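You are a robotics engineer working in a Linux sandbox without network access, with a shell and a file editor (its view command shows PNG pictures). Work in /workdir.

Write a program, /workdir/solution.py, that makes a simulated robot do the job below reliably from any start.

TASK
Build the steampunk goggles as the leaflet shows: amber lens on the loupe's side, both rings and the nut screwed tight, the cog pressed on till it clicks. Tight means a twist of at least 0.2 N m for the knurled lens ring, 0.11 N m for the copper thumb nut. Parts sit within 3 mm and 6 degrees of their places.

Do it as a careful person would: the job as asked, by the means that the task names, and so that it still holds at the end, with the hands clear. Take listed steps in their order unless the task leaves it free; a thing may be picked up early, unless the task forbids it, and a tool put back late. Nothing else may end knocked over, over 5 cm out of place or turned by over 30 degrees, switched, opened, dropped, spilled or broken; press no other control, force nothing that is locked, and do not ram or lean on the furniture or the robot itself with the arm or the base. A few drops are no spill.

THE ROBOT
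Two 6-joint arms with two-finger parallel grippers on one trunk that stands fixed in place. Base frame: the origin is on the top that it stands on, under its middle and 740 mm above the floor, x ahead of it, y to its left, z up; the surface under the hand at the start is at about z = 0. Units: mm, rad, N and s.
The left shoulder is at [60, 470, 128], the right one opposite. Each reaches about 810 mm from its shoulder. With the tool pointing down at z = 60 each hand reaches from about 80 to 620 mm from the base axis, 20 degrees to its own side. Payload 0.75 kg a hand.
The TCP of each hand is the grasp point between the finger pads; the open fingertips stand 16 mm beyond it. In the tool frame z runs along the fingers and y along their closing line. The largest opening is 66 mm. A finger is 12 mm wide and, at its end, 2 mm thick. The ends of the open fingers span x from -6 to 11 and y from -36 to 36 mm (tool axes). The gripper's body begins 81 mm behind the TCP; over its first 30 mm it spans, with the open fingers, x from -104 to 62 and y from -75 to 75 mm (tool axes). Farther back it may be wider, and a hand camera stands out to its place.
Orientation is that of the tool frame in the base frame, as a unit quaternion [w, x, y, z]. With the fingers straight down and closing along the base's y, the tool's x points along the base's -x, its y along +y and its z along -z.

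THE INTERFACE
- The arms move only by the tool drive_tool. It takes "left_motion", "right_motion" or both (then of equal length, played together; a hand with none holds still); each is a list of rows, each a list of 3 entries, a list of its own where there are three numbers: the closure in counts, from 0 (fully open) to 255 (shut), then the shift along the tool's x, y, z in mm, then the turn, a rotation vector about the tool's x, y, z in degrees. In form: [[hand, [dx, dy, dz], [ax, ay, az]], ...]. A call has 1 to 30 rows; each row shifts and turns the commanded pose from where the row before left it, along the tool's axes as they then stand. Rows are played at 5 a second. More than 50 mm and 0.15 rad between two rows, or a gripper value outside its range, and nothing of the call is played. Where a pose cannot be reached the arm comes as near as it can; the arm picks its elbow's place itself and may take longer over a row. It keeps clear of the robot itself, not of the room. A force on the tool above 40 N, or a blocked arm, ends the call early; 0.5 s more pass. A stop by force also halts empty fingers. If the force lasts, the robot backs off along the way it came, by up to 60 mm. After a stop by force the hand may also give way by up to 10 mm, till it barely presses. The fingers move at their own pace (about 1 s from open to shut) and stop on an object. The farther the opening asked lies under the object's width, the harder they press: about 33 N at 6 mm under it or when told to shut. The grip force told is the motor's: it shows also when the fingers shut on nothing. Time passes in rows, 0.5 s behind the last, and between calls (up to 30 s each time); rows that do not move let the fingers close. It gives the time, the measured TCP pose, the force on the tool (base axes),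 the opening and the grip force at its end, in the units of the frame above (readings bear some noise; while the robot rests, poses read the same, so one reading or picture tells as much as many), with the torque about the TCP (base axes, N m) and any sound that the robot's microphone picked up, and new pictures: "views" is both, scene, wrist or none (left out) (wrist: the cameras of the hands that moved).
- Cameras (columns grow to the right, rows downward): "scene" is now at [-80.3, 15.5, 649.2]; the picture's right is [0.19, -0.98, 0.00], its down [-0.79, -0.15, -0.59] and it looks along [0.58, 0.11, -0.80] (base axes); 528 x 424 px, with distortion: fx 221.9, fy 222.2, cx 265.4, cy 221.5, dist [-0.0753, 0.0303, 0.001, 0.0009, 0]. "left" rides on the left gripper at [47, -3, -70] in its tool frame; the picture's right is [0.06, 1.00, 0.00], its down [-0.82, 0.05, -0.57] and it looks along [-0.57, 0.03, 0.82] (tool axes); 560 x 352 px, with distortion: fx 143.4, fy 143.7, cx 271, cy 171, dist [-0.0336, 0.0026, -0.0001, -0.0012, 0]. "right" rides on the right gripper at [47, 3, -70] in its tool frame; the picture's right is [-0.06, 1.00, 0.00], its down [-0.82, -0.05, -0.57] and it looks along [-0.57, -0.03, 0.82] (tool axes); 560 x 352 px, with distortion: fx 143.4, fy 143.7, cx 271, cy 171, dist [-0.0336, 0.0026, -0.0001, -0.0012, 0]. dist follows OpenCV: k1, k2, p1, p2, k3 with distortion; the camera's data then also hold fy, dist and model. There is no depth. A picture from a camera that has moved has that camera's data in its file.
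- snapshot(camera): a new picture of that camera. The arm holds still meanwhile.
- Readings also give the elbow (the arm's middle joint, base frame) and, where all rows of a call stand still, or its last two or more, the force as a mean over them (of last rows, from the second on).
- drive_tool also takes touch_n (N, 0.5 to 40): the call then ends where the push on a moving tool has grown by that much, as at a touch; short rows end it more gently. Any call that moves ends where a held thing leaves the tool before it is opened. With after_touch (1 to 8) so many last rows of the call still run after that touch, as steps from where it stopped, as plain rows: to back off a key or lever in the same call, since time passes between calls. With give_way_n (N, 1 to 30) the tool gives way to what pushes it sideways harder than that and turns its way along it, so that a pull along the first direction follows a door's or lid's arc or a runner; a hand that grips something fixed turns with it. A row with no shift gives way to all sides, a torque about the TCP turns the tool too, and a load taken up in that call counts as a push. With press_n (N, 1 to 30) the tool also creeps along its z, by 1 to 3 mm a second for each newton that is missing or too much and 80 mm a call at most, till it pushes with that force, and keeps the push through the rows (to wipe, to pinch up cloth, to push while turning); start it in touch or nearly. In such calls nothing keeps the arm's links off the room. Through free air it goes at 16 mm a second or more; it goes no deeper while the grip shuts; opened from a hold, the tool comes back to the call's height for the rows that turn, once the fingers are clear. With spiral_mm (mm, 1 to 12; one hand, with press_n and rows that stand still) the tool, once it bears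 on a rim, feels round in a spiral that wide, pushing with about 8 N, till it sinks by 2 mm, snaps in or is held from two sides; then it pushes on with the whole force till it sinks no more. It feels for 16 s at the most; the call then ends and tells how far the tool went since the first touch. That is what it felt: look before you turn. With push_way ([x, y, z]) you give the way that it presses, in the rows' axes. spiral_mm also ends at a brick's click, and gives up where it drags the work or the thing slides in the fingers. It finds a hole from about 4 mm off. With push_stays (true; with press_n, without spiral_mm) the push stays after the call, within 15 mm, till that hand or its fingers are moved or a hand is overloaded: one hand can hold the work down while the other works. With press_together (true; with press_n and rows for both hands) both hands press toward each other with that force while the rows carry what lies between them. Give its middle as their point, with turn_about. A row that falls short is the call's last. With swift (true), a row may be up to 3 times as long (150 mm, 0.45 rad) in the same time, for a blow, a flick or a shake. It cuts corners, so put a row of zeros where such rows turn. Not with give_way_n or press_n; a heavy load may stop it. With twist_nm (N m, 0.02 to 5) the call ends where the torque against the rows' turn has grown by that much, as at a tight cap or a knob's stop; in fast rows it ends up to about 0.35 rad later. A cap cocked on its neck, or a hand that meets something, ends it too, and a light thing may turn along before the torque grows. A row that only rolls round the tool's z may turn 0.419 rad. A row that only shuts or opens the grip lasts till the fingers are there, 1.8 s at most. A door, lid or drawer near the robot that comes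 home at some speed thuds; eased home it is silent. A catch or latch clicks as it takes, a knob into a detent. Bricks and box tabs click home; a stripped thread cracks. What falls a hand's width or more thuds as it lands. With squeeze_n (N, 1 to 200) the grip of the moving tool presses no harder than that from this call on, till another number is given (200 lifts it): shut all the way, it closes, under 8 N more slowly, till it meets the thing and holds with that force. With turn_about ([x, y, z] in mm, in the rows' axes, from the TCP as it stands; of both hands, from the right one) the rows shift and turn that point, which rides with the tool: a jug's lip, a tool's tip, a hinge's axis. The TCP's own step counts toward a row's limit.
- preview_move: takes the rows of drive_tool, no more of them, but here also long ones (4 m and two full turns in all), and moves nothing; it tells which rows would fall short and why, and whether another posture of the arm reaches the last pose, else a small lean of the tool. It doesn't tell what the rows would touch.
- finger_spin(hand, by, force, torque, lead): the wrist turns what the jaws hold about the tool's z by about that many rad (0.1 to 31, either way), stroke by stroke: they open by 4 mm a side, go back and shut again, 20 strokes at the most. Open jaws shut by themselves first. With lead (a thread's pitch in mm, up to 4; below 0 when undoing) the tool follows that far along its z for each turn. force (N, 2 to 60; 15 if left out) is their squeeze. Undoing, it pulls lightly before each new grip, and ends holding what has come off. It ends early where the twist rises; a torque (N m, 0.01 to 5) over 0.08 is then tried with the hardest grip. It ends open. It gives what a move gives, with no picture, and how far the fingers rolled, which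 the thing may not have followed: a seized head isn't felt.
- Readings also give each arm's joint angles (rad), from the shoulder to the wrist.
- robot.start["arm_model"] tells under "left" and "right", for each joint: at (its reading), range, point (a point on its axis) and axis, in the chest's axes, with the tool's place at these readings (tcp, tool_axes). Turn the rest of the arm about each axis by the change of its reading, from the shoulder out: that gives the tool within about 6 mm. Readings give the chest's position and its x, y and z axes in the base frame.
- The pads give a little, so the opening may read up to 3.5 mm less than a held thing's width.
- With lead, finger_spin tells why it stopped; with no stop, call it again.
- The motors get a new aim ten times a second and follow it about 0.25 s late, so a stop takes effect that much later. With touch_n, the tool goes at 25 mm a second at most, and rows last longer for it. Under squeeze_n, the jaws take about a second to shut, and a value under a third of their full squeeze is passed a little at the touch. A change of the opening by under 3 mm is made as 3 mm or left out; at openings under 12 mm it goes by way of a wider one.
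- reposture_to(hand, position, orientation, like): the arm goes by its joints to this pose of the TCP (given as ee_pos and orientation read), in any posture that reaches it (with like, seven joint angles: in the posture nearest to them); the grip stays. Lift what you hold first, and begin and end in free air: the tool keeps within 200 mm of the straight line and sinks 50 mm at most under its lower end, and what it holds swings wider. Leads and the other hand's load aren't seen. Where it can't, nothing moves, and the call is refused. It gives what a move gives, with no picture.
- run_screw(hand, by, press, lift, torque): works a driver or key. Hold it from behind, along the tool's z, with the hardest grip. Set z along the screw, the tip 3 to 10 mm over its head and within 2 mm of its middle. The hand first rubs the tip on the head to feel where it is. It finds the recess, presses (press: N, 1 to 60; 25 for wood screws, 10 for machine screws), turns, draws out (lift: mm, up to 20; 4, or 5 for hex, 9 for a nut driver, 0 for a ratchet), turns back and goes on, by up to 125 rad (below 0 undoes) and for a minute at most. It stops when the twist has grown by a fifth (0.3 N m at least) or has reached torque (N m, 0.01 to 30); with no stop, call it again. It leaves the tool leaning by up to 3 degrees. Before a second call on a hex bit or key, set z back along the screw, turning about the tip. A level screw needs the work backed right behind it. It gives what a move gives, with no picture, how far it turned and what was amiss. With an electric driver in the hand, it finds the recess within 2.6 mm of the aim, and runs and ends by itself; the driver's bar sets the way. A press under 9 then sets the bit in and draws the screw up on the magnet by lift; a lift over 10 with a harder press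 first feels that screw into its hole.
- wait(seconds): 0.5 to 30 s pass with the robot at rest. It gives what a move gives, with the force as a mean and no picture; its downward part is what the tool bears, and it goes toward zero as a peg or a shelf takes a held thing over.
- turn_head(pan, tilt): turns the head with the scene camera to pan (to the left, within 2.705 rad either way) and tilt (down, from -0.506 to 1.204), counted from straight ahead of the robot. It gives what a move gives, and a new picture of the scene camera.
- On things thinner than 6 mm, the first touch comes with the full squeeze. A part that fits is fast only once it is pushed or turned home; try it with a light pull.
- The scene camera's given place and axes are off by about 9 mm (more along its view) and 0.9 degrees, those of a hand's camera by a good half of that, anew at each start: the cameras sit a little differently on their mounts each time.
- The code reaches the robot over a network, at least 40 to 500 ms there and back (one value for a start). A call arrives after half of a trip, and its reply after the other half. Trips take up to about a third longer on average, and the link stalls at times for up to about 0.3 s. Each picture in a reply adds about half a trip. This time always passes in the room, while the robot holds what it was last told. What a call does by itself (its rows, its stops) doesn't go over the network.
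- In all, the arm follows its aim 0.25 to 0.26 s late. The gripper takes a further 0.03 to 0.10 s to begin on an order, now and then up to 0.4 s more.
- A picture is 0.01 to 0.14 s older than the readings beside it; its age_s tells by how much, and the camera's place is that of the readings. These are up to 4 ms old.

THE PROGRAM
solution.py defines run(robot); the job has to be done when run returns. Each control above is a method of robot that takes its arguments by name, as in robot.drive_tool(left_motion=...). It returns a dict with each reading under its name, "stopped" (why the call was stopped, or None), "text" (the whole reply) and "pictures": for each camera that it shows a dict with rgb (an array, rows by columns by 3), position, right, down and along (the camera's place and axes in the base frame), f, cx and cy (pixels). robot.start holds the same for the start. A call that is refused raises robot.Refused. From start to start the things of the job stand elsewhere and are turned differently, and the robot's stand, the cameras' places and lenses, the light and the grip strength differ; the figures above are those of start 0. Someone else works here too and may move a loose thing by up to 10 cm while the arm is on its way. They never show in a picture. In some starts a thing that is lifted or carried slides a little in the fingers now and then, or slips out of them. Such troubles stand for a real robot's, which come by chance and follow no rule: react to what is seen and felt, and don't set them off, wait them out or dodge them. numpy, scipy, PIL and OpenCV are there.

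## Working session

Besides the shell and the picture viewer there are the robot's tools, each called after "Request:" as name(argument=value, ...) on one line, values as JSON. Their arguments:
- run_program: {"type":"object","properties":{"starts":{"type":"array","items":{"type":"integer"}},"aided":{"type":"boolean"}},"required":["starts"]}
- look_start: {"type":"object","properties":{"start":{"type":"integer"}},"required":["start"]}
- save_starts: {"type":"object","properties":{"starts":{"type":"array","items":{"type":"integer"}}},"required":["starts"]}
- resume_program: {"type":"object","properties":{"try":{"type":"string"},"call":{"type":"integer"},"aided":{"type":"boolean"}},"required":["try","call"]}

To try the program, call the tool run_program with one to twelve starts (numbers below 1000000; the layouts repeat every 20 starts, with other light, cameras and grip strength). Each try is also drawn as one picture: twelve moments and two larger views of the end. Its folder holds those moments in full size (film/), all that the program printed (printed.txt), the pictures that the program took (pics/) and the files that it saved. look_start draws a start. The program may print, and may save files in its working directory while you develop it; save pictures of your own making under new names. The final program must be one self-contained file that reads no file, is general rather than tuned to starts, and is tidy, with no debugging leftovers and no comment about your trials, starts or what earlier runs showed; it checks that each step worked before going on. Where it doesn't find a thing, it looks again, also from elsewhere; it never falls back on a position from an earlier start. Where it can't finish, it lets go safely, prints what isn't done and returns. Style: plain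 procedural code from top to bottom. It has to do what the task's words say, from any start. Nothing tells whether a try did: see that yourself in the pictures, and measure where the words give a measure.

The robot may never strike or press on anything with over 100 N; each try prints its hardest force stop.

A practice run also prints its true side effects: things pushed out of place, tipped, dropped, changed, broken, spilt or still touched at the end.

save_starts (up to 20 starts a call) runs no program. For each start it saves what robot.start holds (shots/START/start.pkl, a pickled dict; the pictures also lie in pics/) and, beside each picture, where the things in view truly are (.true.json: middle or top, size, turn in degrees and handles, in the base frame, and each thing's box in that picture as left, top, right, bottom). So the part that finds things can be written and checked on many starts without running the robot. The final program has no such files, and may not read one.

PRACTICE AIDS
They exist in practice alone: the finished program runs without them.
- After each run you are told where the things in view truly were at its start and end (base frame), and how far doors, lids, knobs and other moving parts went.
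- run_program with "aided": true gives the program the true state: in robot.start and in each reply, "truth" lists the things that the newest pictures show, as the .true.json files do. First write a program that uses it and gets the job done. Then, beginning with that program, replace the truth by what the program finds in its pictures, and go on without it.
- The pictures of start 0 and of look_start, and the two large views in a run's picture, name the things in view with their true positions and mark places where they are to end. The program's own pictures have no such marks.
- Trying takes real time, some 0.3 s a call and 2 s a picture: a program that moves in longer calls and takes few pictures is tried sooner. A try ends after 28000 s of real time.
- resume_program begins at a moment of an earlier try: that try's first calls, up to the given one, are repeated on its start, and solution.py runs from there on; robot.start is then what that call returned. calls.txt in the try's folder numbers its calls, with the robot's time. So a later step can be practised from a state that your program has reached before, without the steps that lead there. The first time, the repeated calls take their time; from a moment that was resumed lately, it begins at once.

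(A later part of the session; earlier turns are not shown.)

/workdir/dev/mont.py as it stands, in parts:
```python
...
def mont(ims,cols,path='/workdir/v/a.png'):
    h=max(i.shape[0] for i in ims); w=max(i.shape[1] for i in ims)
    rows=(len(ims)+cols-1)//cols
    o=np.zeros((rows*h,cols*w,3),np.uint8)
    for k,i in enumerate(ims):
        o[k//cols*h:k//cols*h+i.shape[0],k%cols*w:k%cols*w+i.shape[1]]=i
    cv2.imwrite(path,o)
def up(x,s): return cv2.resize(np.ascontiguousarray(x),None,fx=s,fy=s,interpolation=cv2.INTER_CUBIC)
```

```bash
cd /workdir && ls -la . src dev runs && cat src/a_head.py src/b_arm.py
```

```text
.:
total 72
drwxr-xr-x 10 agent agent  4096 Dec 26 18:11 .
drwxr-xr-x 22 root  root   4096 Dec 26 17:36 ..
drwxr-xr-x  2 agent agent  4096 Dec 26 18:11 __pycache__
drwxr-xr-x  2 agent agent  4096 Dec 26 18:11 dev
drwxr-xr-x  2 agent agent  4096 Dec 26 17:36 pics
drwxr-xr-x 10 agent agent  4096 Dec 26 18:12 runs
drwxr-xr-x 22 agent agent  4096 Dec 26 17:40 shots
-rw-r--r--  1 agent agent 29113 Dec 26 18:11 solution.py
drwxr-xr-x  2 agent agent  4096 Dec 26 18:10 src
drwxr-xr-x  3 agent agent  4096 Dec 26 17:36 start0
drwxr-xr-x  2 agent agent  4096 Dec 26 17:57 v

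dev:
total 88
drwxr-xr-x  2 agent agent 4096 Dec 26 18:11 .
drwxr-xr-x 10 agent agent 4096 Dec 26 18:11 ..
-rw-r--r--  1 agent agent 1384 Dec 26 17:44 base0.py
-rwxr-xr-x  1 agent agent  205 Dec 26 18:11 build.sh
-rw-r--r--  1 agent agent 2112 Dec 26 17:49 c1.py
-rw-r--r--  1 agent agent 1262 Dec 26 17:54 c2.py
-rw-r--r--  1 agent agent 1905 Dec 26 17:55 c3.py
-rw-r--r--  1 agent agent 1126 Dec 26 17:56 c4.py
-rw-r--r--  1 agent agent 1411 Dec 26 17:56 c5.py
-rw-r--r--  1 agent agent 1817 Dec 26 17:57 c6.py
-rw-r--r--  1 agent agent  931 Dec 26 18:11 dbg.py
-rw-r--r--  1 agent agent 1681 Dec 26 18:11 e1.py
-rw-r--r--  1 agent agent 1886 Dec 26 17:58 f1.py
-rw-r--r--  1 agent agent 1392 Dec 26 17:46 k1.py
-rw-r--r--  1 agent agent 1293 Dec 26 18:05 k2.py
-rw-r--r--  1 agent agent  840 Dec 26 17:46 kin.py
-rw-r--r--  1 agent agent  937 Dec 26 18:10 load.py
-rw-r--r--  1 agent agent  439 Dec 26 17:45 mont.py
-rw-r--r--  1 agent agent  437 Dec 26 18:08 t1.py
-rw-r--r--  1 agent agent  974 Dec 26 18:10 t2.py
-rw-r--r--  1 agent agent 4256 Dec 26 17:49 vis0.py

runs:
total 40
drwxr-xr-x 10 agent agent 4096 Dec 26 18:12 .
drwxr-xr-x 10 agent agent 4096 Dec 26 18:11 ..
drwxr-xr-x  4 agent agent 4096 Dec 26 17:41 002_start2
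drwxr-xr-x  4 agent agent 4096 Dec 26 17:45 003_start2
drwxr-xr-x  4 agent agent 4096 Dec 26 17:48 004_start2
drwxr-xr-x  4 agent agent 4096 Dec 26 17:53 005_start17
drwxr-xr-x  4 agent agent 4096 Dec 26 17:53 005_start2
drwxr-xr-x  4 agent agent 4096 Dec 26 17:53 005_start4
drwxr-xr-x  4 agent agent 4096 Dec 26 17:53 005_start9
drwxr-xr-x  4 agent agent 4096 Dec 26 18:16 006_start2

src:
total 40
drwxr-xr-x  2 agent agent  4096 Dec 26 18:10 .
drwxr-xr-x 10 agent agent  4096 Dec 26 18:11 ..
-rw-r--r--  1 agent agent  2364 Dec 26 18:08 a_head.py
-rw-r--r--  1 agent agent  7093 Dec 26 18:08 b_arm.py
-rw-r--r--  1 agent agent 10411 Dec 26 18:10 c_edges.py
-rw-r--r--  1 agent agent  6633 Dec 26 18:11 d_calib.py
"""Builds the steampunk goggles: lenses, rings, spacer, loupe, thumb nut and cog, in the leaflet's order.

Lengths are in mm, angles in rad. A pose is a 4 x 4 matrix in the base frame. Each arm is first calibrated against
the board with its own camera; parts are located by fitting their outlines to the edges in the pictures.
"""
from types import SimpleNamespace

import cv2
import numpy as np
from scipy.ndimage import gaussian_filter1d

HANDS = ("left", "right")
SIDE = {"left": 1.0, "right": -1.0}
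UP = np.array([0.0, 0.0, 1.0])
inv, norm = np.linalg.inv, np.linalg.norm

S = SimpleNamespace()  # what is known of the robot and the table; filled by run()


class Trouble(Exception):
    """A step did not work."""


# ---------------------------------------------------------------- poses

def pose(rotation=np.eye(3), position=(0, 0, 0)):
    T = np.eye(4)
    T[:3, :3], T[:3, 3] = rotation, position
    return T


def shift(x=0.0, y=0.0, z=0.0):
    return pose(position=(x, y, z))


def turn(x=0.0, y=0.0, z=0.0):
    return pose(cv2.Rodrigues(np.array([x, y, z], float))[0])


def twist(v):
    """Pose of six numbers: a shift and a rotation vector."""
    return shift(*v[:3]) @ turn(*v[3:6])


def rotvec(T):
    R = T[:3, :3]
    axis = np.array([R[2, 1] - R[1, 2], R[0, 2] - R[2, 0], R[1, 0] - R[0, 1]]) / 2
    sine, cosine = norm(axis), (np.trace(R) - 1) / 2
    if sine < 1e-6:
        return axis if cosine > 0 else cv2.Rodrigues(R.copy())[0].ravel()
    return axis * np.arctan2(sine, cosine) / sine


def untwist(T):
    return np.r_[T[:3, 3], rotvec(T)]


def apply(T, points):
    return np.asarray(points, float) @ T[:3, :3].T + T[:3, 3]


def heading(T):
    return np.arctan2(T[1, 0], T[0, 0])


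def wrap(angle):
    return (angle + np.pi) % (2 * np.pi) - np.pi


def unit(v):
    return np.asarray(v, float) / max(norm(v), 1e-9)


def lean(T):
    """Angle of a pose's z axis from the vertical, up or down."""
    return np.arccos(min(abs(T[2, 2]), 1.0))


def hand_down(position, yaw=0.0):
    """Tool pose with the fingers straight down; at yaw 0 they close along y and the camera looks ahead."""
    return shift(*position) @ turn(z=yaw) @ pose(np.diag([-1.0, 1.0, -1.0]))


def derivative(function, x, step=1e-5):
    here = function(x)
    return here, np.array([(function(x + d) - here) / step for d in np.eye(len(x)) * step]).T


# ---------------------------------------------------------------- the arms

JOINT_LOW = np.array([-3.0, -1.7, 0.62, -3.0, -1.75, -2.95])
JOINT_HIGH = np.array([3.0, 1.2, 2.9, 3.0, 2.1, 2.95])
# Spread of what is calibrated: joint offsets, the camera's mount, the arm's foot on the table.
CALIBRATION_SPREAD = np.array([.02, .015, .015, .04, .04, .04, 5, 5, 12, .006, .006, .006, 12, 12, 4, .006, .006, .02])
FINGERTIP = 16.0  # beyond the TCP
OPEN = 66.0


def forward(hand, q):
    """Pose of the TCP as the motors read it."""
    s = -SIDE[hand]
    c, n = np.cos(q * [s, 1, 1, s, 1, s]), np.sin(q * [s, 1, 1, s, 1, s])
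    about = [np.array([[c[j], 0, n[j]], [0, 1, 0], [-n[j], 0, c[j]]] if j in (1, 2, 4) else
                      [[c[j], -n[j], 0], [n[j], c[j], 0], [0, 0, 1]]) for j in range(6)]
    upper = about[0] @ about[1]
    fore = upper @ about[2]
    end = fore @ about[3] @ about[4] @ about[5]
    return pose(end, np.array([60, 470 * SIDE[hand], 128]) + upper @ [59.55, 0, 300] + fore[:, 2] * 300
                + end[:, 2] * 199.75)


def backward(hand, T, roll=0.0):
    """Joint angles (elbow up, last joint nearest to roll) for a read pose; a pose too far gives a stretched arm."""
    s = -SIDE[hand]
    wrist = T[:3, 3] - 199.75 * T[:3, 2] - [60, 470 * SIDE[hand], 128]
    upper, bend = np.hypot(59.55, 300), np.arctan2(59.55, 300)
    elbow = np.arccos(np.clip((wrist @ wrist - upper ** 2 - 300 ** 2) / (600 * upper), -1, 1))
    raised = np.arctan2(np.hypot(*wrist[:2]), wrist[2]) - np.arctan2(300 * np.sin(elbow), upper + 300 * np.cos(elbow))
    q = np.array([s * np.arctan2(wrist[1], wrist[0]), raised - bend, elbow + bend, 0, 0, 0])
    R = forward(hand, q)[:3, :3].T @ T[:3, :3]
    q[3:] = s * np.arctan2(R[1, 2], R[0, 2]), np.arccos(np.clip(R[2, 2], -1, 1)), s * np.arctan2(R[2, 1], -R[2, 0])
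    q[5] = roll + wrap(q[5] - roll)
    return q


def true_pose(hand, q, calibration=None):
    c = S.arm[hand].calibration if calibration is None else calibration
    return twist(c[12:]) @ forward(hand, q + c[:6])


def mount(hand, calibration=None):
    """Pose of the hand's camera in the tool frame."""
    c = S.arm[hand].calibration if calibration is None else calibration
    return nominal_mount(hand) @ twist(c[6:12])


def nominal_mount(hand):
    return turn(z=-0.06 * SIDE[hand]) @ shift(47.2, 0, -70.05) @ turn(y=-0.6124) @ turn(z=np.pi / 2)


def joints_for(hand, T, roll=0.0):
    """The joint readings at which the tool truly is at T."""
    c = S.arm[hand].calibration
    return backward(hand, inv(twist(c[12:])) @ T, roll) - c[:6]


def reachable(hand, T):
    q = joints_for(hand, T)
    return bool(np.all(q > JOINT_LOW) and np.all(q < JOINT_HIGH) and q[4] > 0.25)


def joints(hand):
    w, x, y, z = unit(S.reply[hand + "_orientation"])
    half = np.arctan2(norm([x, y, z]), w)
    T = twist(np.r_[S.reply[hand + "_ee_pos"], unit([x, y, z]) * 2 * half])
    return backward(hand, T, S.reply[hand + "_joint angles"][6])


def tool(hand):
    return true_pose(hand, joints(hand))


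def opening(hand):
    return S.reply[hand + "_gripper_width"]


def call(name, **arguments):
    S.reply = getattr(S.robot, name)(**arguments)
    return S.reply


def rows_through(hand, path):
    """drive_tool rows that lead the commanded pose through a path of joint angles."""
    arm, rows = S.arm[hand], []
    for q in path:
        start, span = arm.aim, q - arm.aim
        here = forward(hand, start)
        length = sum(norm(forward(hand, start + span * (k + 1) / 4)[:3, 3] - forward(hand, start + span * k / 4)[:3, 3])
                     for k in range(4))
        angle = norm(rotvec(inv(here) @ forward(hand, start + span / 20))) * 20
        count = int(max(1, np.ceil(length / 38), np.ceil(angle / (0.3 if norm(span[:5]) < 1e-9 else 0.125))))
        for k in range(count):
            there = forward(hand, start + span * (k + 1) / count)
            step = untwist(inv(here) @ there)
            rows.append([arm.closure, step[:3].tolist(), np.degrees(step[3:]).tolist()])
            here = there
        arm.aim = q.copy()
    return rows


def drive(hand, path, **options):
    """Plays a path of joint angles. Returns why it ended early, or None."""
    rows = rows_through(hand, path)
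    for first in range(0, len(rows), 30):
        reply = call("drive_tool", **{hand + "_motion": rows[first:first + 30]}, **options)
        early = reply["stopped"] or ("out of reach" if "out of reach" in reply["text"] else None)
        if early:
            S.arm[hand].aim = joints(hand)
            return early
    return None


def line_to(hand, target):
    """Joint path along which the TCP goes straight from the commanded pose to the target's joint angles."""
    start = S.arm[hand].aim
    a, b = forward(hand, start)[:3, 3], forward(hand, target)[:3, 3]
    count = int(max(1, np.ceil(norm(b - a) / 34)))
    path = []
    for t in np.arange(1, count) / count:
        between = start + t * (target - start)
        path.append(backward(hand, pose(forward(hand, between)[:3, :3], a + t * (b - a)), between[5]))
    return path + [target]


def move(hand, T):
    """Goes straight to about T."""
    early = drive(hand, line_to(hand, joints_for(hand, T)))
    if early:
        raise Trouble(f"the {hand} hand was held up: {early}")


def miss(hand, T):
    """Shift and turn, in the base frame, from the fingertips to where they would be with the tool at T."""
    here = tool(hand)
    return apply(T, [0, 0, FINGERTIP]) - apply(here, [0, 0, FINGERTIP]), rotvec(T @ inv(here))


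def nudge(hand, T, relax=True):
    """One move toward T in which each joint is led on by its friction, which is learnt from where it stops."""
    arm, before = S.arm[hand], joints(hand)
    target = joints_for(hand, T, before[5])
    way = np.sign(target - before) * (abs(target - before) > [.0005, .0006, .0008, .003, .0015, .004])
    rest = arm.lead.mean(axis=0)
    lead = np.where(way > 0, arm.lead[1], np.where(way < 0, arm.lead[0], rest))
    early = drive(hand, [target + lead] * 2 + [target + rest] * 2 * relax)
    short = target - joints(hand)
    if not early:
        for row, sign in enumerate((-1, 1)):
            arm.lead[row] += np.where(way == sign, np.clip(0.7 * short, -0.005, 0.005), 0)
        arm.lead[1] = np.clip(arm.lead[1], arm.lead[0] + 0.002, arm.lead[0] + 0.05)
    return early


def settle(hand, T, within=0.6, tries=8):
    """Brings the tool to T in free air. Returns the distance that is left."""
    if norm(miss(hand, T)[0]) > 25 or norm(miss(hand, T)[1]) > 0.1:
        move(hand, T)
    for _ in range(tries):
        gap, angle = miss(hand, T)
        if norm(gap) < within and norm(angle) < 0.012 * max(within, 1):
            break
        early = nudge(hand, T)
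        if early:
            raise Trouble(f"the {hand} hand was held up: {early}")
    return norm(miss(hand, T)[0])


def grip(hand, width, **options):
    """Sets the opening while the arm stands still."""
    S.arm[hand].closure = int(np.clip(round(255 * (1 - width / OPEN)), 0, 255))
    drive(hand, [S.arm[hand].aim] * 2, **options)
```

```bash
cd /workdir && cat src/c_edges.py src/d_calib.py dev/build.sh dev/load.py dev/dbg.py dev/e1.py
```

```text
# ---------------------------------------------------------------- pictures and edges
# An edge sample is a row of nine numbers: a point, its tangent (the inside lies to the left), and the weights of
# red, green and blue by which the outside is brighter (zeros: any step in colour counts).

def project(view, points):
    """Pixels of points given in the camera's frame."""
    depth = np.maximum(points[..., 2], 1e-3)
    x, y = points[..., 0] / depth, points[..., 1] / depth
    k1, k2, p1, p2, k3 = view.distortion
    r = np.minimum(x * x + y * y, 9.0)
    radial = 1 + r * (k1 + r * (k2 + r * k3))
    return np.stack([view.fx * (x * radial + 2 * p1 * x * y + p2 * (r + 2 * x * x)) + view.cx,
                     view.fy * (y * radial + p1 * (r + 2 * y * y) + 2 * p2 * x * y) + view.cy], axis=-1)


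def sample(image, pixels, method=cv2.INTER_LINEAR):
    grid = np.clip(pixels, -50, 2000).astype(np.float32)
    found = cv2.remap(image, grid.reshape(len(grid), -1, 2), None, method)
    return found.reshape(pixels.shape[:-1] + image.shape[2:])


def slopes(rgb, blur):
    smooth = cv2.GaussianBlur(rgb, (0, 0), blur)
    return cv2.Scharr(smooth, -1, 1, 0) / 32, cv2.Scharr(smooth, -1, 0, 1) / 32


def make_view(picture, hand=None):
    u, _, vt = np.linalg.svd(np.column_stack([picture["right"], picture["down"], picture["along"]]))
    rgb = picture["rgb"].astype(np.float32)
    view = SimpleNamespace(rgb=rgb, fine=slopes(rgb, 0.6), coarse=slopes(rgb, 2.5), hand=hand,
                           fx=picture["f"], fy=picture.get("fy", picture["f"]), cx=picture["cx"], cy=picture["cy"],
                           distortion=picture.get("dist", np.zeros(5)), pose=pose(u @ vt, picture["position"]),
                           clear=np.pad(np.ones(np.array(rgb.shape[:2]) - 6, np.uint8), 3))
    if hand:
        view.q = backward(hand, view.pose @ inv(nominal_mount(hand)))
        view.opening = opening(hand)
        update_view(view)
    return view


def update_view(view):
    """Gives a hand's picture its calibrated pose and masks the fingers."""
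    view.tool = true_pose(view.hand, view.q)
    view.pose = view.tool @ mount(view.hand)
    view.open = np.pad(np.ones(np.array(view.rgb.shape[:2]) - 6, np.uint8), 3)
    view.clear = view.open.copy()
    for side in (1, -1):
        rim = (FINGER_RIM + [0, view.opening / 2, 0]) * [1, side, 1]
        pixels = project(view, apply(inv(mount(view.hand)), rim))
        edge = view.cx + 400 * side
        cover(view, np.vstack([[[edge, pixels[0, 1] - 10]], pixels, [[pixels[-1, 0], 400], [edge, 400]]]))
    view.clear[325:] = 0


def cover(view, polygon, margin=2):
    corners = [np.round(polygon).astype(np.int32)]
    cv2.fillPoly(view.clear, corners, 0)
    cv2.polylines(view.clear, corners, True, 0, 2 * margin + 1)


def snapshot(hand):
    reply = S.robot.snapshot(camera=hand)
    return make_view(reply["pictures"][hand], hand)


def straight(a, b, spacing=2.0, brighter=(0, 0, 0)):
    a, b = np.array(a, float), np.array(b, float)
    count = max(2, int(norm(b - a) / spacing))
    points = a + ((np.arange(count) + 0.5) / count)[:, None] * (b - a)
    return np.column_stack([points, np.tile(np.r_[unit(b - a), brighter], (count, 1))])


def circle(radius, z, x=0.0, y=0.0, brighter=(0, 0, 0)):
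    count = int(12 + 1.8 * radius)
    a = np.arange(count) * 2 * np.pi / count
    return np.column_stack([x + radius * np.cos(a), y + radius * np.sin(a), np.full(count, z),
                            -np.sin(a), np.cos(a), np.zeros(count), np.tile(brighter, (count, 1))])


def rectangle(half_x, half_y, z, spacing, brighter=(0, 0, 0)):
    corners = [(half_x, half_y, z), (-half_x, half_y, z), (-half_x, -half_y, z), (half_x, -half_y, z)]
    return np.vstack([straight(corners[k], corners[(k + 1) % 4], spacing, brighter) for k in range(4)])


def outline(shape, eye):
    """The edge samples of a shape that can be seen from an eye given in the shape's frame."""
    edges = [shape.edges]
    for x, y, radius, _, low, high in shape.tubes:
        toward = eye[:2] - [x, y]
        if high - low > 5 and norm(toward) > radius:
            for side in (1, -1):
                a = np.arctan2(toward[1], toward[0]) + side * np.arccos(radius / norm(toward))
                foot = [x + radius * np.cos(a), y + radius * np.sin(a)]
                edges.append(straight(foot + [low], foot + [high], 1.5)[::side] * [1, 1, 1, side, side, side, 1, 1, 1])
    edges = np.vstack(edges)
    return edges[~hidden(shape.tubes, edges[:, :3], eye)]


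def hidden(tubes, points, eye):
    """Which points lie behind one of the upright tubes (x, y, outer radius, inner radius, low, high)."""
    behind = np.zeros(len(points), bool)
    ray = eye - points
    rise = np.where(abs(ray[:, 2]) < 1e-6, 1e-6, ray[:, 2])
    for x, y, outer, inner, low, high in tubes:
        ends = np.sort([(low + 0.2 - points[:, 2]) / rise, (high - 0.2 - points[:, 2]) / rise], axis=0).clip(0, 1)
        start = points[:, :2] - [x, y]
        closest = np.clip(-(start * ray[:, :2]).sum(1) / (ray[:, :2] ** 2).sum(1), ends[0], ends[1])
        near, first, last = (norm(start + t[:, None] * ray[:, :2], axis=1) for t in (closest, ends[0], ends[1]))
        behind |= (ends[1] > ends[0]) & (near < outer - 0.25) & (np.maximum(first, last) > inner + 0.25)
    return behind


def in_picture(view, T, edges):
    """Pixels, outward normals and visibility of edge samples under one or many poses in the camera's frame."""
    turned = np.swapaxes(T[..., :3, :3], -1, -2)
    points = edges[:, :3] @ turned + T[..., None, :3, 3]
    pixels = project(view, points)
    tangent = project(view, points + 0.05 * edges[:, 3:6] @ turned) - pixels
    tangent /= norm(tangent, axis=-1, keepdims=True) + 1e-12
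    seen = (sample(view.clear, pixels, cv2.INTER_NEAREST) > 0) & (norm(points[..., :2], axis=-1) < 2.8 * points[..., 2])
    return pixels, tangent[..., ::-1] * [-1, 1], seen


def contrast(gradient, pixels, normals, brighter):
    """Steepness of the step in colour across the edges."""
    step = sample(gradient[0], pixels) * normals[..., :1] + sample(gradient[1], pixels) * normals[..., 1:]
    return np.where(brighter.any(axis=-1), (step * brighter).sum(-1).clip(0), norm(step, axis=-1))


def evidence(view, poses, edges, coarse, strong):
    """How well the picture bears out the edges under each of many poses in the camera's frame."""
    pixels, normals, seen = in_picture(view, poses, edges)
    steep = contrast(view.coarse if coarse else view.fine, pixels, normals, edges[:, 6:])
    return (seen * steep / (steep + strong * (0.35 if coarse else 1))).sum(-1) / (seen.sum(-1) + 0.15 * len(edges))


def match(view, T, edges, reach, strong):
    """Looks for the picture's edge along each sample's normal. Gives samples, pixels found, normals, weights."""
    pixels, normals, seen = in_picture(view, T, edges)
    edges, pixels, normals = edges[seen], pixels[seen], normals[seen]
    if not len(edges):
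        return edges, pixels, normals, np.zeros(0)
    offsets = np.arange(-reach - 1, reach + 1.1, 0.5)
    track = pixels[:, None] + offsets[:, None] * normals[:, None]
    steep = contrast(view.fine, track, normals[:, None], edges[:, None, 6:])
    steep = gaussian_filter1d(steep, 2.5 if reach > 5 else 0.8, axis=1)
    peak = np.pad((steep[:, 1:-1] > steep[:, :-2]) & (steep[:, 1:-1] >= steep[:, 2:]), ((0, 0), (1, 1)))
    merit = peak * sample(view.clear, track, cv2.INTER_NEAREST) * steep * np.exp(-(offsets / reach) ** 2)
    best, rows = merit.argmax(axis=1).clip(1, len(offsets) - 2), np.arange(len(edges))
    a, b, c = steep[rows, best - 1], steep[rows, best], steep[rows, best + 1]
    offset = offsets[best] + 0.5 * np.clip(0.5 * (a - c) / np.minimum(a - 2 * b + c, -1e-6), -1, 1)
    return edges, pixels + offset[:, None] * normals, normals, (merit.max(axis=1) > 0) * b * b / (b * b + strong ** 2)


def fit(views, shape, relative, covariance, start, reaches):
    """Refines x so that the shape, at the poses relative(x) in the views' camera frames, lies on their edges."""
    x, prior = np.array(start, float), inv(covariance)
    for reach in reaches:
        matches = [match(view, T, outline(shape, inv(T)[:3, 3]), reach, shape.strong)
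                   for view, T in zip(views, relative(x))]
        weight = np.concatenate([m[3] for m in matches])

        def distances(v):
            return np.concatenate([((project(view, apply(T, m[0][:, :3])) - m[1]) * m[2]).sum(1)
                                   for view, T, m in zip(views, relative(v), matches)])
        scale = max(0.15 * reach, 0.4)
        off, J = derivative(distances, x)
        for _ in range(4):
            w = weight / (1 + (off / scale) ** 2) / (2 * scale) ** 2
            information = J.T @ (w[:, None] * J)
            step = -np.linalg.solve(information + prior, J.T @ (w * off) + prior @ x)
            x, off = x + step, off + J @ step
    support = (weight / (1 + (off / 0.7) ** 4)).sum()
    return SimpleNamespace(x=x, information=information, support=support, quality=support / max(len(weight), 20),
                           surprise=x @ prior @ x)


def locate(views, shape, relative, covariance, guesses=200, refined=3):
    """Like fit, but from the best of many guesses that are drawn with the covariance."""
    draws = S.random.multivariate_normal(np.zeros(len(covariance)), covariance, guesses)
    draws[0] = 0
    poses = np.array([relative(x) for x in draws])
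    score, scatter = 0, 0
    for k, view in enumerate(views):
        edges = outline(shape, inv(poses[0, k])[:3, 3])
        pixels, _, seen = in_picture(view, poses[:20, k], edges)
        scatter = max(scatter, np.median(norm(pixels[1:] - pixels[0], axis=-1)[:, seen[0]]) if seen[0].any() else 0)
        score = score + evidence(view, poses[:, k], edges, scatter > shape.blurred_from, shape.strong)
    reaches = [r for r in (16, 10, 6, 4) if r < min(scatter, shape.widest_reach)] + [3, 2, 1.5, 1.5]
    starts = draws[np.argsort(-score)[:refined]]
    return max((fit(views, shape, relative, covariance, x, reaches) for x in starts),
               key=lambda found: found.quality - 0.002 * found.surprise)


def make_shape(edges, tubes=(), strong=15.0, blurred_from=6.0, widest_reach=5.0):
    return SimpleNamespace(edges=np.vstack(edges), tubes=list(tubes), strong=strong, blurred_from=blurred_from,
                           widest_reach=widest_reach)


# ---------------------------------------------------------------- calibration against the board

BOARD_HALF, BOARD_TOP = np.array([100.0, 310.0]), 9.0
MAT_HALF, MAT_TOP = np.array([55.0, 130.0]), 10.0
BOARD = make_shape([rectangle(*BOARD_HALF, BOARD_TOP, 6, (-0.4, -1.6, -1.2)),
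                    rectangle(*MAT_HALF, MAT_TOP, 3, (0.5, 0.4, 0.1))], strong=8, blurred_from=3, widest_reach=20)
# A finger's outline as its camera sees it, with y from the finger's inner face: from the back, over the tip, inward.
FINGER_RIM = np.array([[22, 26, -45], [15.3, 12.8, -15], [9, 0.1, 15], [-2.3, 0.2, 13], [-22.8, 5.9, -42], [-40, 8, -70]])


def finger_shape(width):
    edges = []
    for side in (1, -1):
        back, tip, pad, root = (FINGER_RIM[1:5] + [0, width / 2, 0]) * [1, side, 1]
        for a, b in ((back, tip), (pad, root)):
            edges.append(straight(*(a, b)[::side], 1.5, (0.4, 0.4, 0.2)))
    return make_shape(edges, strong=12, blurred_from=3, widest_reach=20)


def find_board(view):
    """Pose of the board from the scene camera, whose picture is thereby given a pose that agrees with it."""
    guesses = np.array([shift(x, y) @ turn(z=yaw) for x in range(110, 400, 10) for y in range(-180, 181, 10)
                        for yaw in np.radians(np.arange(-16, 17, 4))])
    score = np.concatenate([evidence(view, inv(view.pose) @ batch, BOARD.edges[::3], True, BOARD.strong)
                            for batch in np.array_split(guesses, 10)])
    spread = np.diag(np.array([15, 15, 20, 0.03, 0.03, 0.05]) ** 2)
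    best = None
    for guess in guesses[np.argsort(-score)[:4]]:
        found = fit([view], BOARD, lambda x: [inv(view.pose) @ guess @ twist(x)], spread, np.zeros(6), (8, 6, 4, 3, 2, 2))
        if best is None or found.quality > best[0]:
            best = found.quality, guess @ twist(found.x)
    if best[0] < 0.35:
        return None
    eye, seen = view.pose[:3, 3], best[1]
    board = shift(*(eye + (seen[:3, 3] - eye) * eye[2] / (eye[2] - seen[2, 3]))) @ turn(z=heading(seen))
    view.pose = board @ inv(seen) @ view.pose
    return board


def predicted(hand, sighting, calibration):
    """The camera's pose under a calibration: in the base frame for a sighting of the board, else in the tool's."""
    if sighting.q is None:
        return mount(hand, calibration)
    return true_pose(hand, sighting.q, calibration) @ mount(hand, calibration)


def recalibrate(hand):
    arm = S.arm[hand]

    def misfit(z):
        return np.concatenate([s.scale @ untwist(inv(s.pose) @ predicted(hand, s, z * CALIBRATION_SPREAD))
                               for s in arm.sightings])
    z = arm.calibration / CALIBRATION_SPREAD
    off, J = derivative(misfit, z, 1e-4)
    for tolerance in (30, 10, 3, 3):
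        w = np.repeat(1 / (1 + (off.reshape(-1, 6) ** 2).mean(1) / tolerance ** 2), 6)
        information = J.T @ (w[:, None] * J) + np.eye(len(z))
        z = z - np.linalg.solve(information, J.T @ (w * off) + z)
        off = misfit(z)
    arm.calibration = z * CALIBRATION_SPREAD
    arm.doubt = inv(information) * np.outer(CALIBRATION_SPREAD, CALIBRATION_SPREAD)
    arm.agreeing = sum(s.q is not None and e < 2.5 for s, e in zip(arm.sightings, np.sqrt((off.reshape(-1, 6) ** 2).mean(1))))


def sight(view, fingers=False):
    """Measures where a hand's camera is, on the board or on the fingers, and improves the arm's calibration."""
    hand, arm = view.hand, S.arm[view.hand]
    sighting = SimpleNamespace(q=None if fingers else view.q)
    expected = predicted(hand, sighting, arm.calibration)
    _, J = derivative(lambda c: untwist(inv(expected) @ predicted(hand, sighting, c)), arm.calibration)
    floor = np.diag(np.array([0.3, 0.3, 0.3, 0.0015, 0.0015, 0.0015]) ** 2)
    if fingers:
        view.clear = view.open
    shape, place = (finger_shape(view.opening), np.eye(4)) if fingers else (BOARD, S.board)
    found = locate([view], shape, lambda x: [inv(expected @ twist(x)) @ place], 2 * J @ arm.doubt @ J.T + 9 * floor)
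    good = found.quality > 0.5 and found.support > 50
    if good:
        sighting.pose = expected @ twist(found.x)
        noise = inv(found.information + 1e-6 * np.eye(6)) + floor
        sighting.scale = np.linalg.cholesky(inv(noise)).T
        arm.sightings.append(sighting)
        recalibrate(hand)
    update_view(view)
    return good


def new_arm(hand):
    return SimpleNamespace(aim=joints(hand), closure=0, calibration=np.zeros(18), doubt=np.diag(CALIBRATION_SPREAD ** 2),
                           sightings=[], agreeing=0, holding=None,
                           lead=np.array([[-.005, -.013, -.008, -.005, -.005, -.007], [.005, .006, .010, .005, .005, .007]]))


def park(hand):
    """Takes a hand up and to its own side, out of the way of the other and of the scene camera."""
    here = tool(hand)
    if here[2, 3] < 110:
        move(hand, shift(z=120 - here[2, 3]) @ here)
    move(hand, hand_down([270, 450 * SIDE[hand], 220]))


def scene_view(pan=0.0):
    return make_view(call("turn_head", pan=pan, tilt=1.1)["pictures"]["scene"])


def survey(hand):
    """Pictures of the hand's half of the table from varied postures; they also calibrate the arm."""
    side, views = SIDE[hand], []
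    #        ahead, outward, height, yaw toward the middle, pitch forward, roll outward (degrees)
    stations = ((40, 110, 150, 0, 0, 0), (70, 130, 150, 0, 25, 0), (70, 300, 150, 25, 25, 0), (0, 300, 150, 0, -10, 0),
                (20, 270, 150, 80, 0, -10), (30, 130, 140, 80, 10, 12), (20, 60, 135, 0, -14, -10),
                (40, 70, 130, -60, 0, -12), (40, 20, 120, 20, 8, -8))
    for ahead, outward, height, yaw, pitch, roll in stations:
        position = [max(S.board[0, 3], 190) + ahead, side * outward, height]
        tilt = turn(y=-np.radians(pitch)) @ turn(x=side * np.radians(roll))
        T = shift(*position) @ tilt @ hand_down([0, 0, 0], -side * np.radians(yaw))
        if not reachable(hand, T):
            continue
        move(hand, T)
        views.append(snapshot(hand))
        if len(views) <= 4:
            sight(views[-1], fingers=True)
        sight(views[-1])
    for view in views:
        if not any(s.q is view.q for s in S.arm[hand].sightings):
            sight(view)
    for view in views:
        update_view(view)
    return views


def begin(robot):
    S.robot, S.reply, S.random = robot, robot.start, np.random.default_rng(0)
    S.arm = {hand: new_arm(hand) for hand in HANDS}
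    for hand in HANDS:
        park(hand)
    S.scene = scene_view()
    S.board = find_board(S.scene)
    S.views = []
    for hand in HANDS:
        S.views += survey(hand)
        park(hand)


#!/bin/bash
# usage: build.sh [experiment file]
cd /workdir
if [ -n "$1" ]; then cat src/[a-y]_*.py dev/dbg.py $1 > solution.py; else cat src/[a-z]_*.py > solution.py; fi
python3 -m py_compile solution.py
import sys,glob,pickle,time,json
sys.path.insert(0,'/workdir/dev')
for _f in sorted(glob.glob('/workdir/src/[a-y]_*.py')): exec(compile(open(_f).read(),_f,'exec'))
from mont import *
np.set_printoptions(precision=2,suppress=True,linewidth=170)
S.random=np.random.default_rng(0)
DEG=np.array([1,1,1,57.3,57.3,57.3])
def overlay(view,items,s=3,box=None,gamma=1):
    im=up((255*(view.rgb[:,:,::-1]/255)**gamma).astype(np.uint8),s)
    for k,(shape,T) in enumerate(items):
        px,_,seen=in_picture(view,T,outline(shape,inv(T)[:3,3]))
        for u in px[seen]: cv2.circle(im,tuple(int(round(x*16)) for x in ((u+.5)*s-.5)),12,[(255,255,0),(0,255,0),(255,0,255)][k%3],-1,cv2.LINE_AA,4)
    if box is not None:
        x0,y0,x1,y1=[int(v*s) for v in box]; o=np.zeros((y1-y0,x1-x0,3),np.uint8)
        a=im[max(y0,0):max(y1,0),max(x0,0):max(x1,0)]; o[max(-y0,0):max(-y0,0)+a.shape[0],max(-x0,0):max(-x0,0)+a.shape[1]]=a; im=o
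    return im
# ---- development helpers
import pickle, time
np.set_printoptions(precision=2, suppress=True, linewidth=170)
DEG = np.array([1, 1, 1, 57.3, 57.3, 57.3])
LOG = []
_make_view = make_view
def make_view(picture, hand=None):
    v = _make_view(picture, hand)
    v.picture = picture; v.index = len(LOG)
    LOG.append(dict(picture=picture, hand=hand, reply={k: x for k, x in S.reply.items() if k != 'pictures'}, tag=getattr(S, 'tag', ''),
                    calibration=S.arm[hand].calibration.copy() if hand else None))
    return v
def dump(**more):
    state = {k: v for k, v in vars(S).items() if k not in ('robot', 'views', 'scene', 'reply', 'random')}
    pickle.dump(dict(log=LOG, state=state, truth=S.robot.start.get('truth'), **more), open('log.pkl', 'wb'))
def extra(r):
    return [l for l in r['text'].split('\n') if not l.startswith(('left_', 'right_', 'chest', 'head', 'clock', 'left joints', 'right joints', 'truth'))]
def run(robot):
    begin(robot)
    for h in HANDS: print(h,S.arm[h].agreeing,S.arm[h].calibration.round(3))
    h='right'
    move(h,hand_down([280,0,90]))
    for yaw in range(-120,181,30):
        a=forward(h,S.arm[h].aim); b=hand_down([280,0,60],np.radians(yaw)); c=hand_down([60,0,60],np.radians(yaw))
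        s1=untwist(inv(a)@b); s2=untwist(inv(b)@c)
        r=robot.preview_move(right_motion=[[0,s1[:3].tolist(),np.degrees(s1[3:]).tolist()],[0,s2[:3].tolist(),[0,0,0]]])
        print(yaw,extra(r))
    rng=np.random.default_rng(1)
    for k in range(8):
        T=hand_down([230+rng.uniform(-30,30),-40+rng.uniform(-30,30),100+rng.uniform(-10,20)],rng.uniform(-.5,.5))
        move(h,T); out=[norm(miss(h,T)[0])]
        for i in range(5):
            nudge(h,T); out.append(norm(miss(h,T)[0]))
        print(np.array(out),miss(h,T)[0],np.degrees(miss(h,T)[1]))
    print(S.arm[h].lead*1000)
    S.tag='top'
    for p,yaw in (((230,-15,68),0),((250,-15,68),0),((225,-5,85),1.2),((240,25,66),0),((230,-45,88),.6)):
        move(h,hand_down(np.add(p,[0,0,25]),yaw)); settle(h,hand_down(p,yaw),1.5); sight(snapshot(h))
    S.tag='side'
    def side(h,p,yaw,tilt):
        T=shift(*p)@turn(z=yaw)@turn(y=-np.radians(tilt))@hand_down([0,0,0])
        print(p,reachable(h,T),joints_for(h,T))
        move(h,shift(z=70)@T); settle(h,T,2); sight(snapshot(h)); move(h,shift(z=70)@T)
    side(h,(205,-115,48),1.2,40)
    side(h,(255,-115,48),2.0,40)
    side(h,(335,-235,42),1.5,40)
    side(h,(128,-220,50),1.5,35)
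    side(h,(165,-225,50),1.0,35)
    park(h); h='left'
    side(h,(200,130,48),-1.3,40)
    side(h,(300,295,50),-1.3,40)
    side(h,(154,245,55),-1.5,35)
    dump()
```

```bash
cd /workdir && cat dev/mont.py && cat > dev/v1.py <<'E'
exec(open('dev/load.py').read())
d=pickle.load(open('runs/006_start2/log.pkl','rb'))
print([(i,e['hand'],e['tag']) for i,e in enumerate(d['log'])])
for t in d['truth']: print(t)
ims=[up(e['picture']['rgb'][:240,100:440,::-1].copy(),3) for e in d['log'] if e['tag']=='top']
mont(ims[:4],2)
E
python3 dev/v1.py
```

```text
import cv2,numpy as np
def mont(ims,cols,path='/workdir/v/a.png'):
    h=max(i.shape[0] for i in ims); w=max(i.shape[1] for i in ims)
    rows=(len(ims)+cols-1)//cols
    o=np.zeros((rows*h,cols*w,3),np.uint8)
    for k,i in enumerate(ims):
        o[k//cols*h:k//cols*h+i.shape[0],k%cols*w:k%cols*w+i.shape[1]]=i
    cv2.imwrite(path,o)
def up(x,s): return cv2.resize(np.ascontiguousarray(x),None,fx=s,fy=s,interpolation=cv2.INTER_CUBIC)
[(0, None, ''), (1, 'left', ''), (2, 'left', ''), (3, 'left', ''), (4, 'left', ''), (5, 'left', ''), (6, 'left', ''), (7, 'left', ''), (8, 'left', ''), (9, 'left', ''), (10, 'right', ''), (11, 'right', ''), (12, 'right', ''), (13, 'right', ''), (14, 'right', ''), (15, 'right', ''), (16, 'right', ''), (17, 'right', ''), (18, 'right', ''), (19, 'right', 'top'), (20, 'right', 'top'), (21, 'right', 'top'), (22, 'right', 'top'), (23, 'right', 'top'), (24, 'right', 'side'), (25, 'right', 'side'), (26, 'right', 'side'), (27, 'right', 'side'), (28, 'right', 'side'), (29, 'left', 'side'), (30, 'left', 'side'), (31, 'left', 'side')]
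{'name': 'goggle frame', 'centre': [220.0, 25.0, 38.0], 'size': [236.0, 54.0, 55.0], 'yaw': -90.0, 'tilt': 0, 'foot_top_z': [10.0, 65.0]}
{'name': 'green goggle lens', 'centre': [371.0, -33.0, 5.0], 'size': [42.0, 42.0, 9.0], 'yaw': -80.0, 'tilt': 0, 'foot_top_z': [0.0, 9.0]}
{'name': 'amber goggle lens', 'centre': [154.0, 209.0, 14.0], 'size': [42.0, 42.0, 9.0], 'yaw': -122.0, 'tilt': 0, 'foot_top_z': [9.0, 18.0]}
{'name': 'black loupe spacer', 'centre': [283.0, -33.0, 22.0], 'size': [14.0, 14.0, 26.0], 'yaw': -137.0, 'tilt': 0, 'foot_top_z': [9.0, 35.0]}
{'name': 'swing loupe', 'centre': [181.0, -205.0, 13.0], 'size': [69.0, 30.0, 8.0], 'yaw': -88.0, 'tilt': 0, 'foot_top_z': [9.0, 17.0]}
{'name': 'knurled lens ring', 'centre': [308.0, 256.0, 16.0], 'size': [58.0, 58.0, 14.0], 'yaw': 18.0, 'tilt': 0, 'foot_top_z': [9.0, 24.0]}
{'name': 'knurled lens ring', 'centre': [170.0, 290.0, 16.0], 'size': [58.0, 58.0, 14.0], 'yaw': -90.0, 'tilt': 0, 'foot_top_z': [9.0, 24.0]}
{'name': 'copper thumb nut', 'centre': [338.0, -208.0, 7.0], 'size': [22.0, 22.0, 14.0], 'yaw': 179.0, 'tilt': 0, 'foot_top_z': [0.0, 14.0]}
{'name': 'silver brow cog', 'centre': [128.0, -192.0, 16.0], 'size': [22.0, 21.0, 14.0], 'yaw': 21.0, 'tilt': 0, 'foot_top_z': [9.0, 23.0]}
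{'name': 'goggles leaflet', 'centre': [524.0, 38.0, 133.0], 'size': [420.0, 193.0, 265.0], 'yaw': -88.0, 'tilt': 0, 'foot_top_z': [0.0, 265.0]}
{'name': 'goggles project board', 'centre': [220.0, 25.0, 11.0], 'size': [620.0, 200.0, 21.0], 'yaw': -90.0, 'tilt': 0, 'foot_top_z': [0.0, 21.0]}
```

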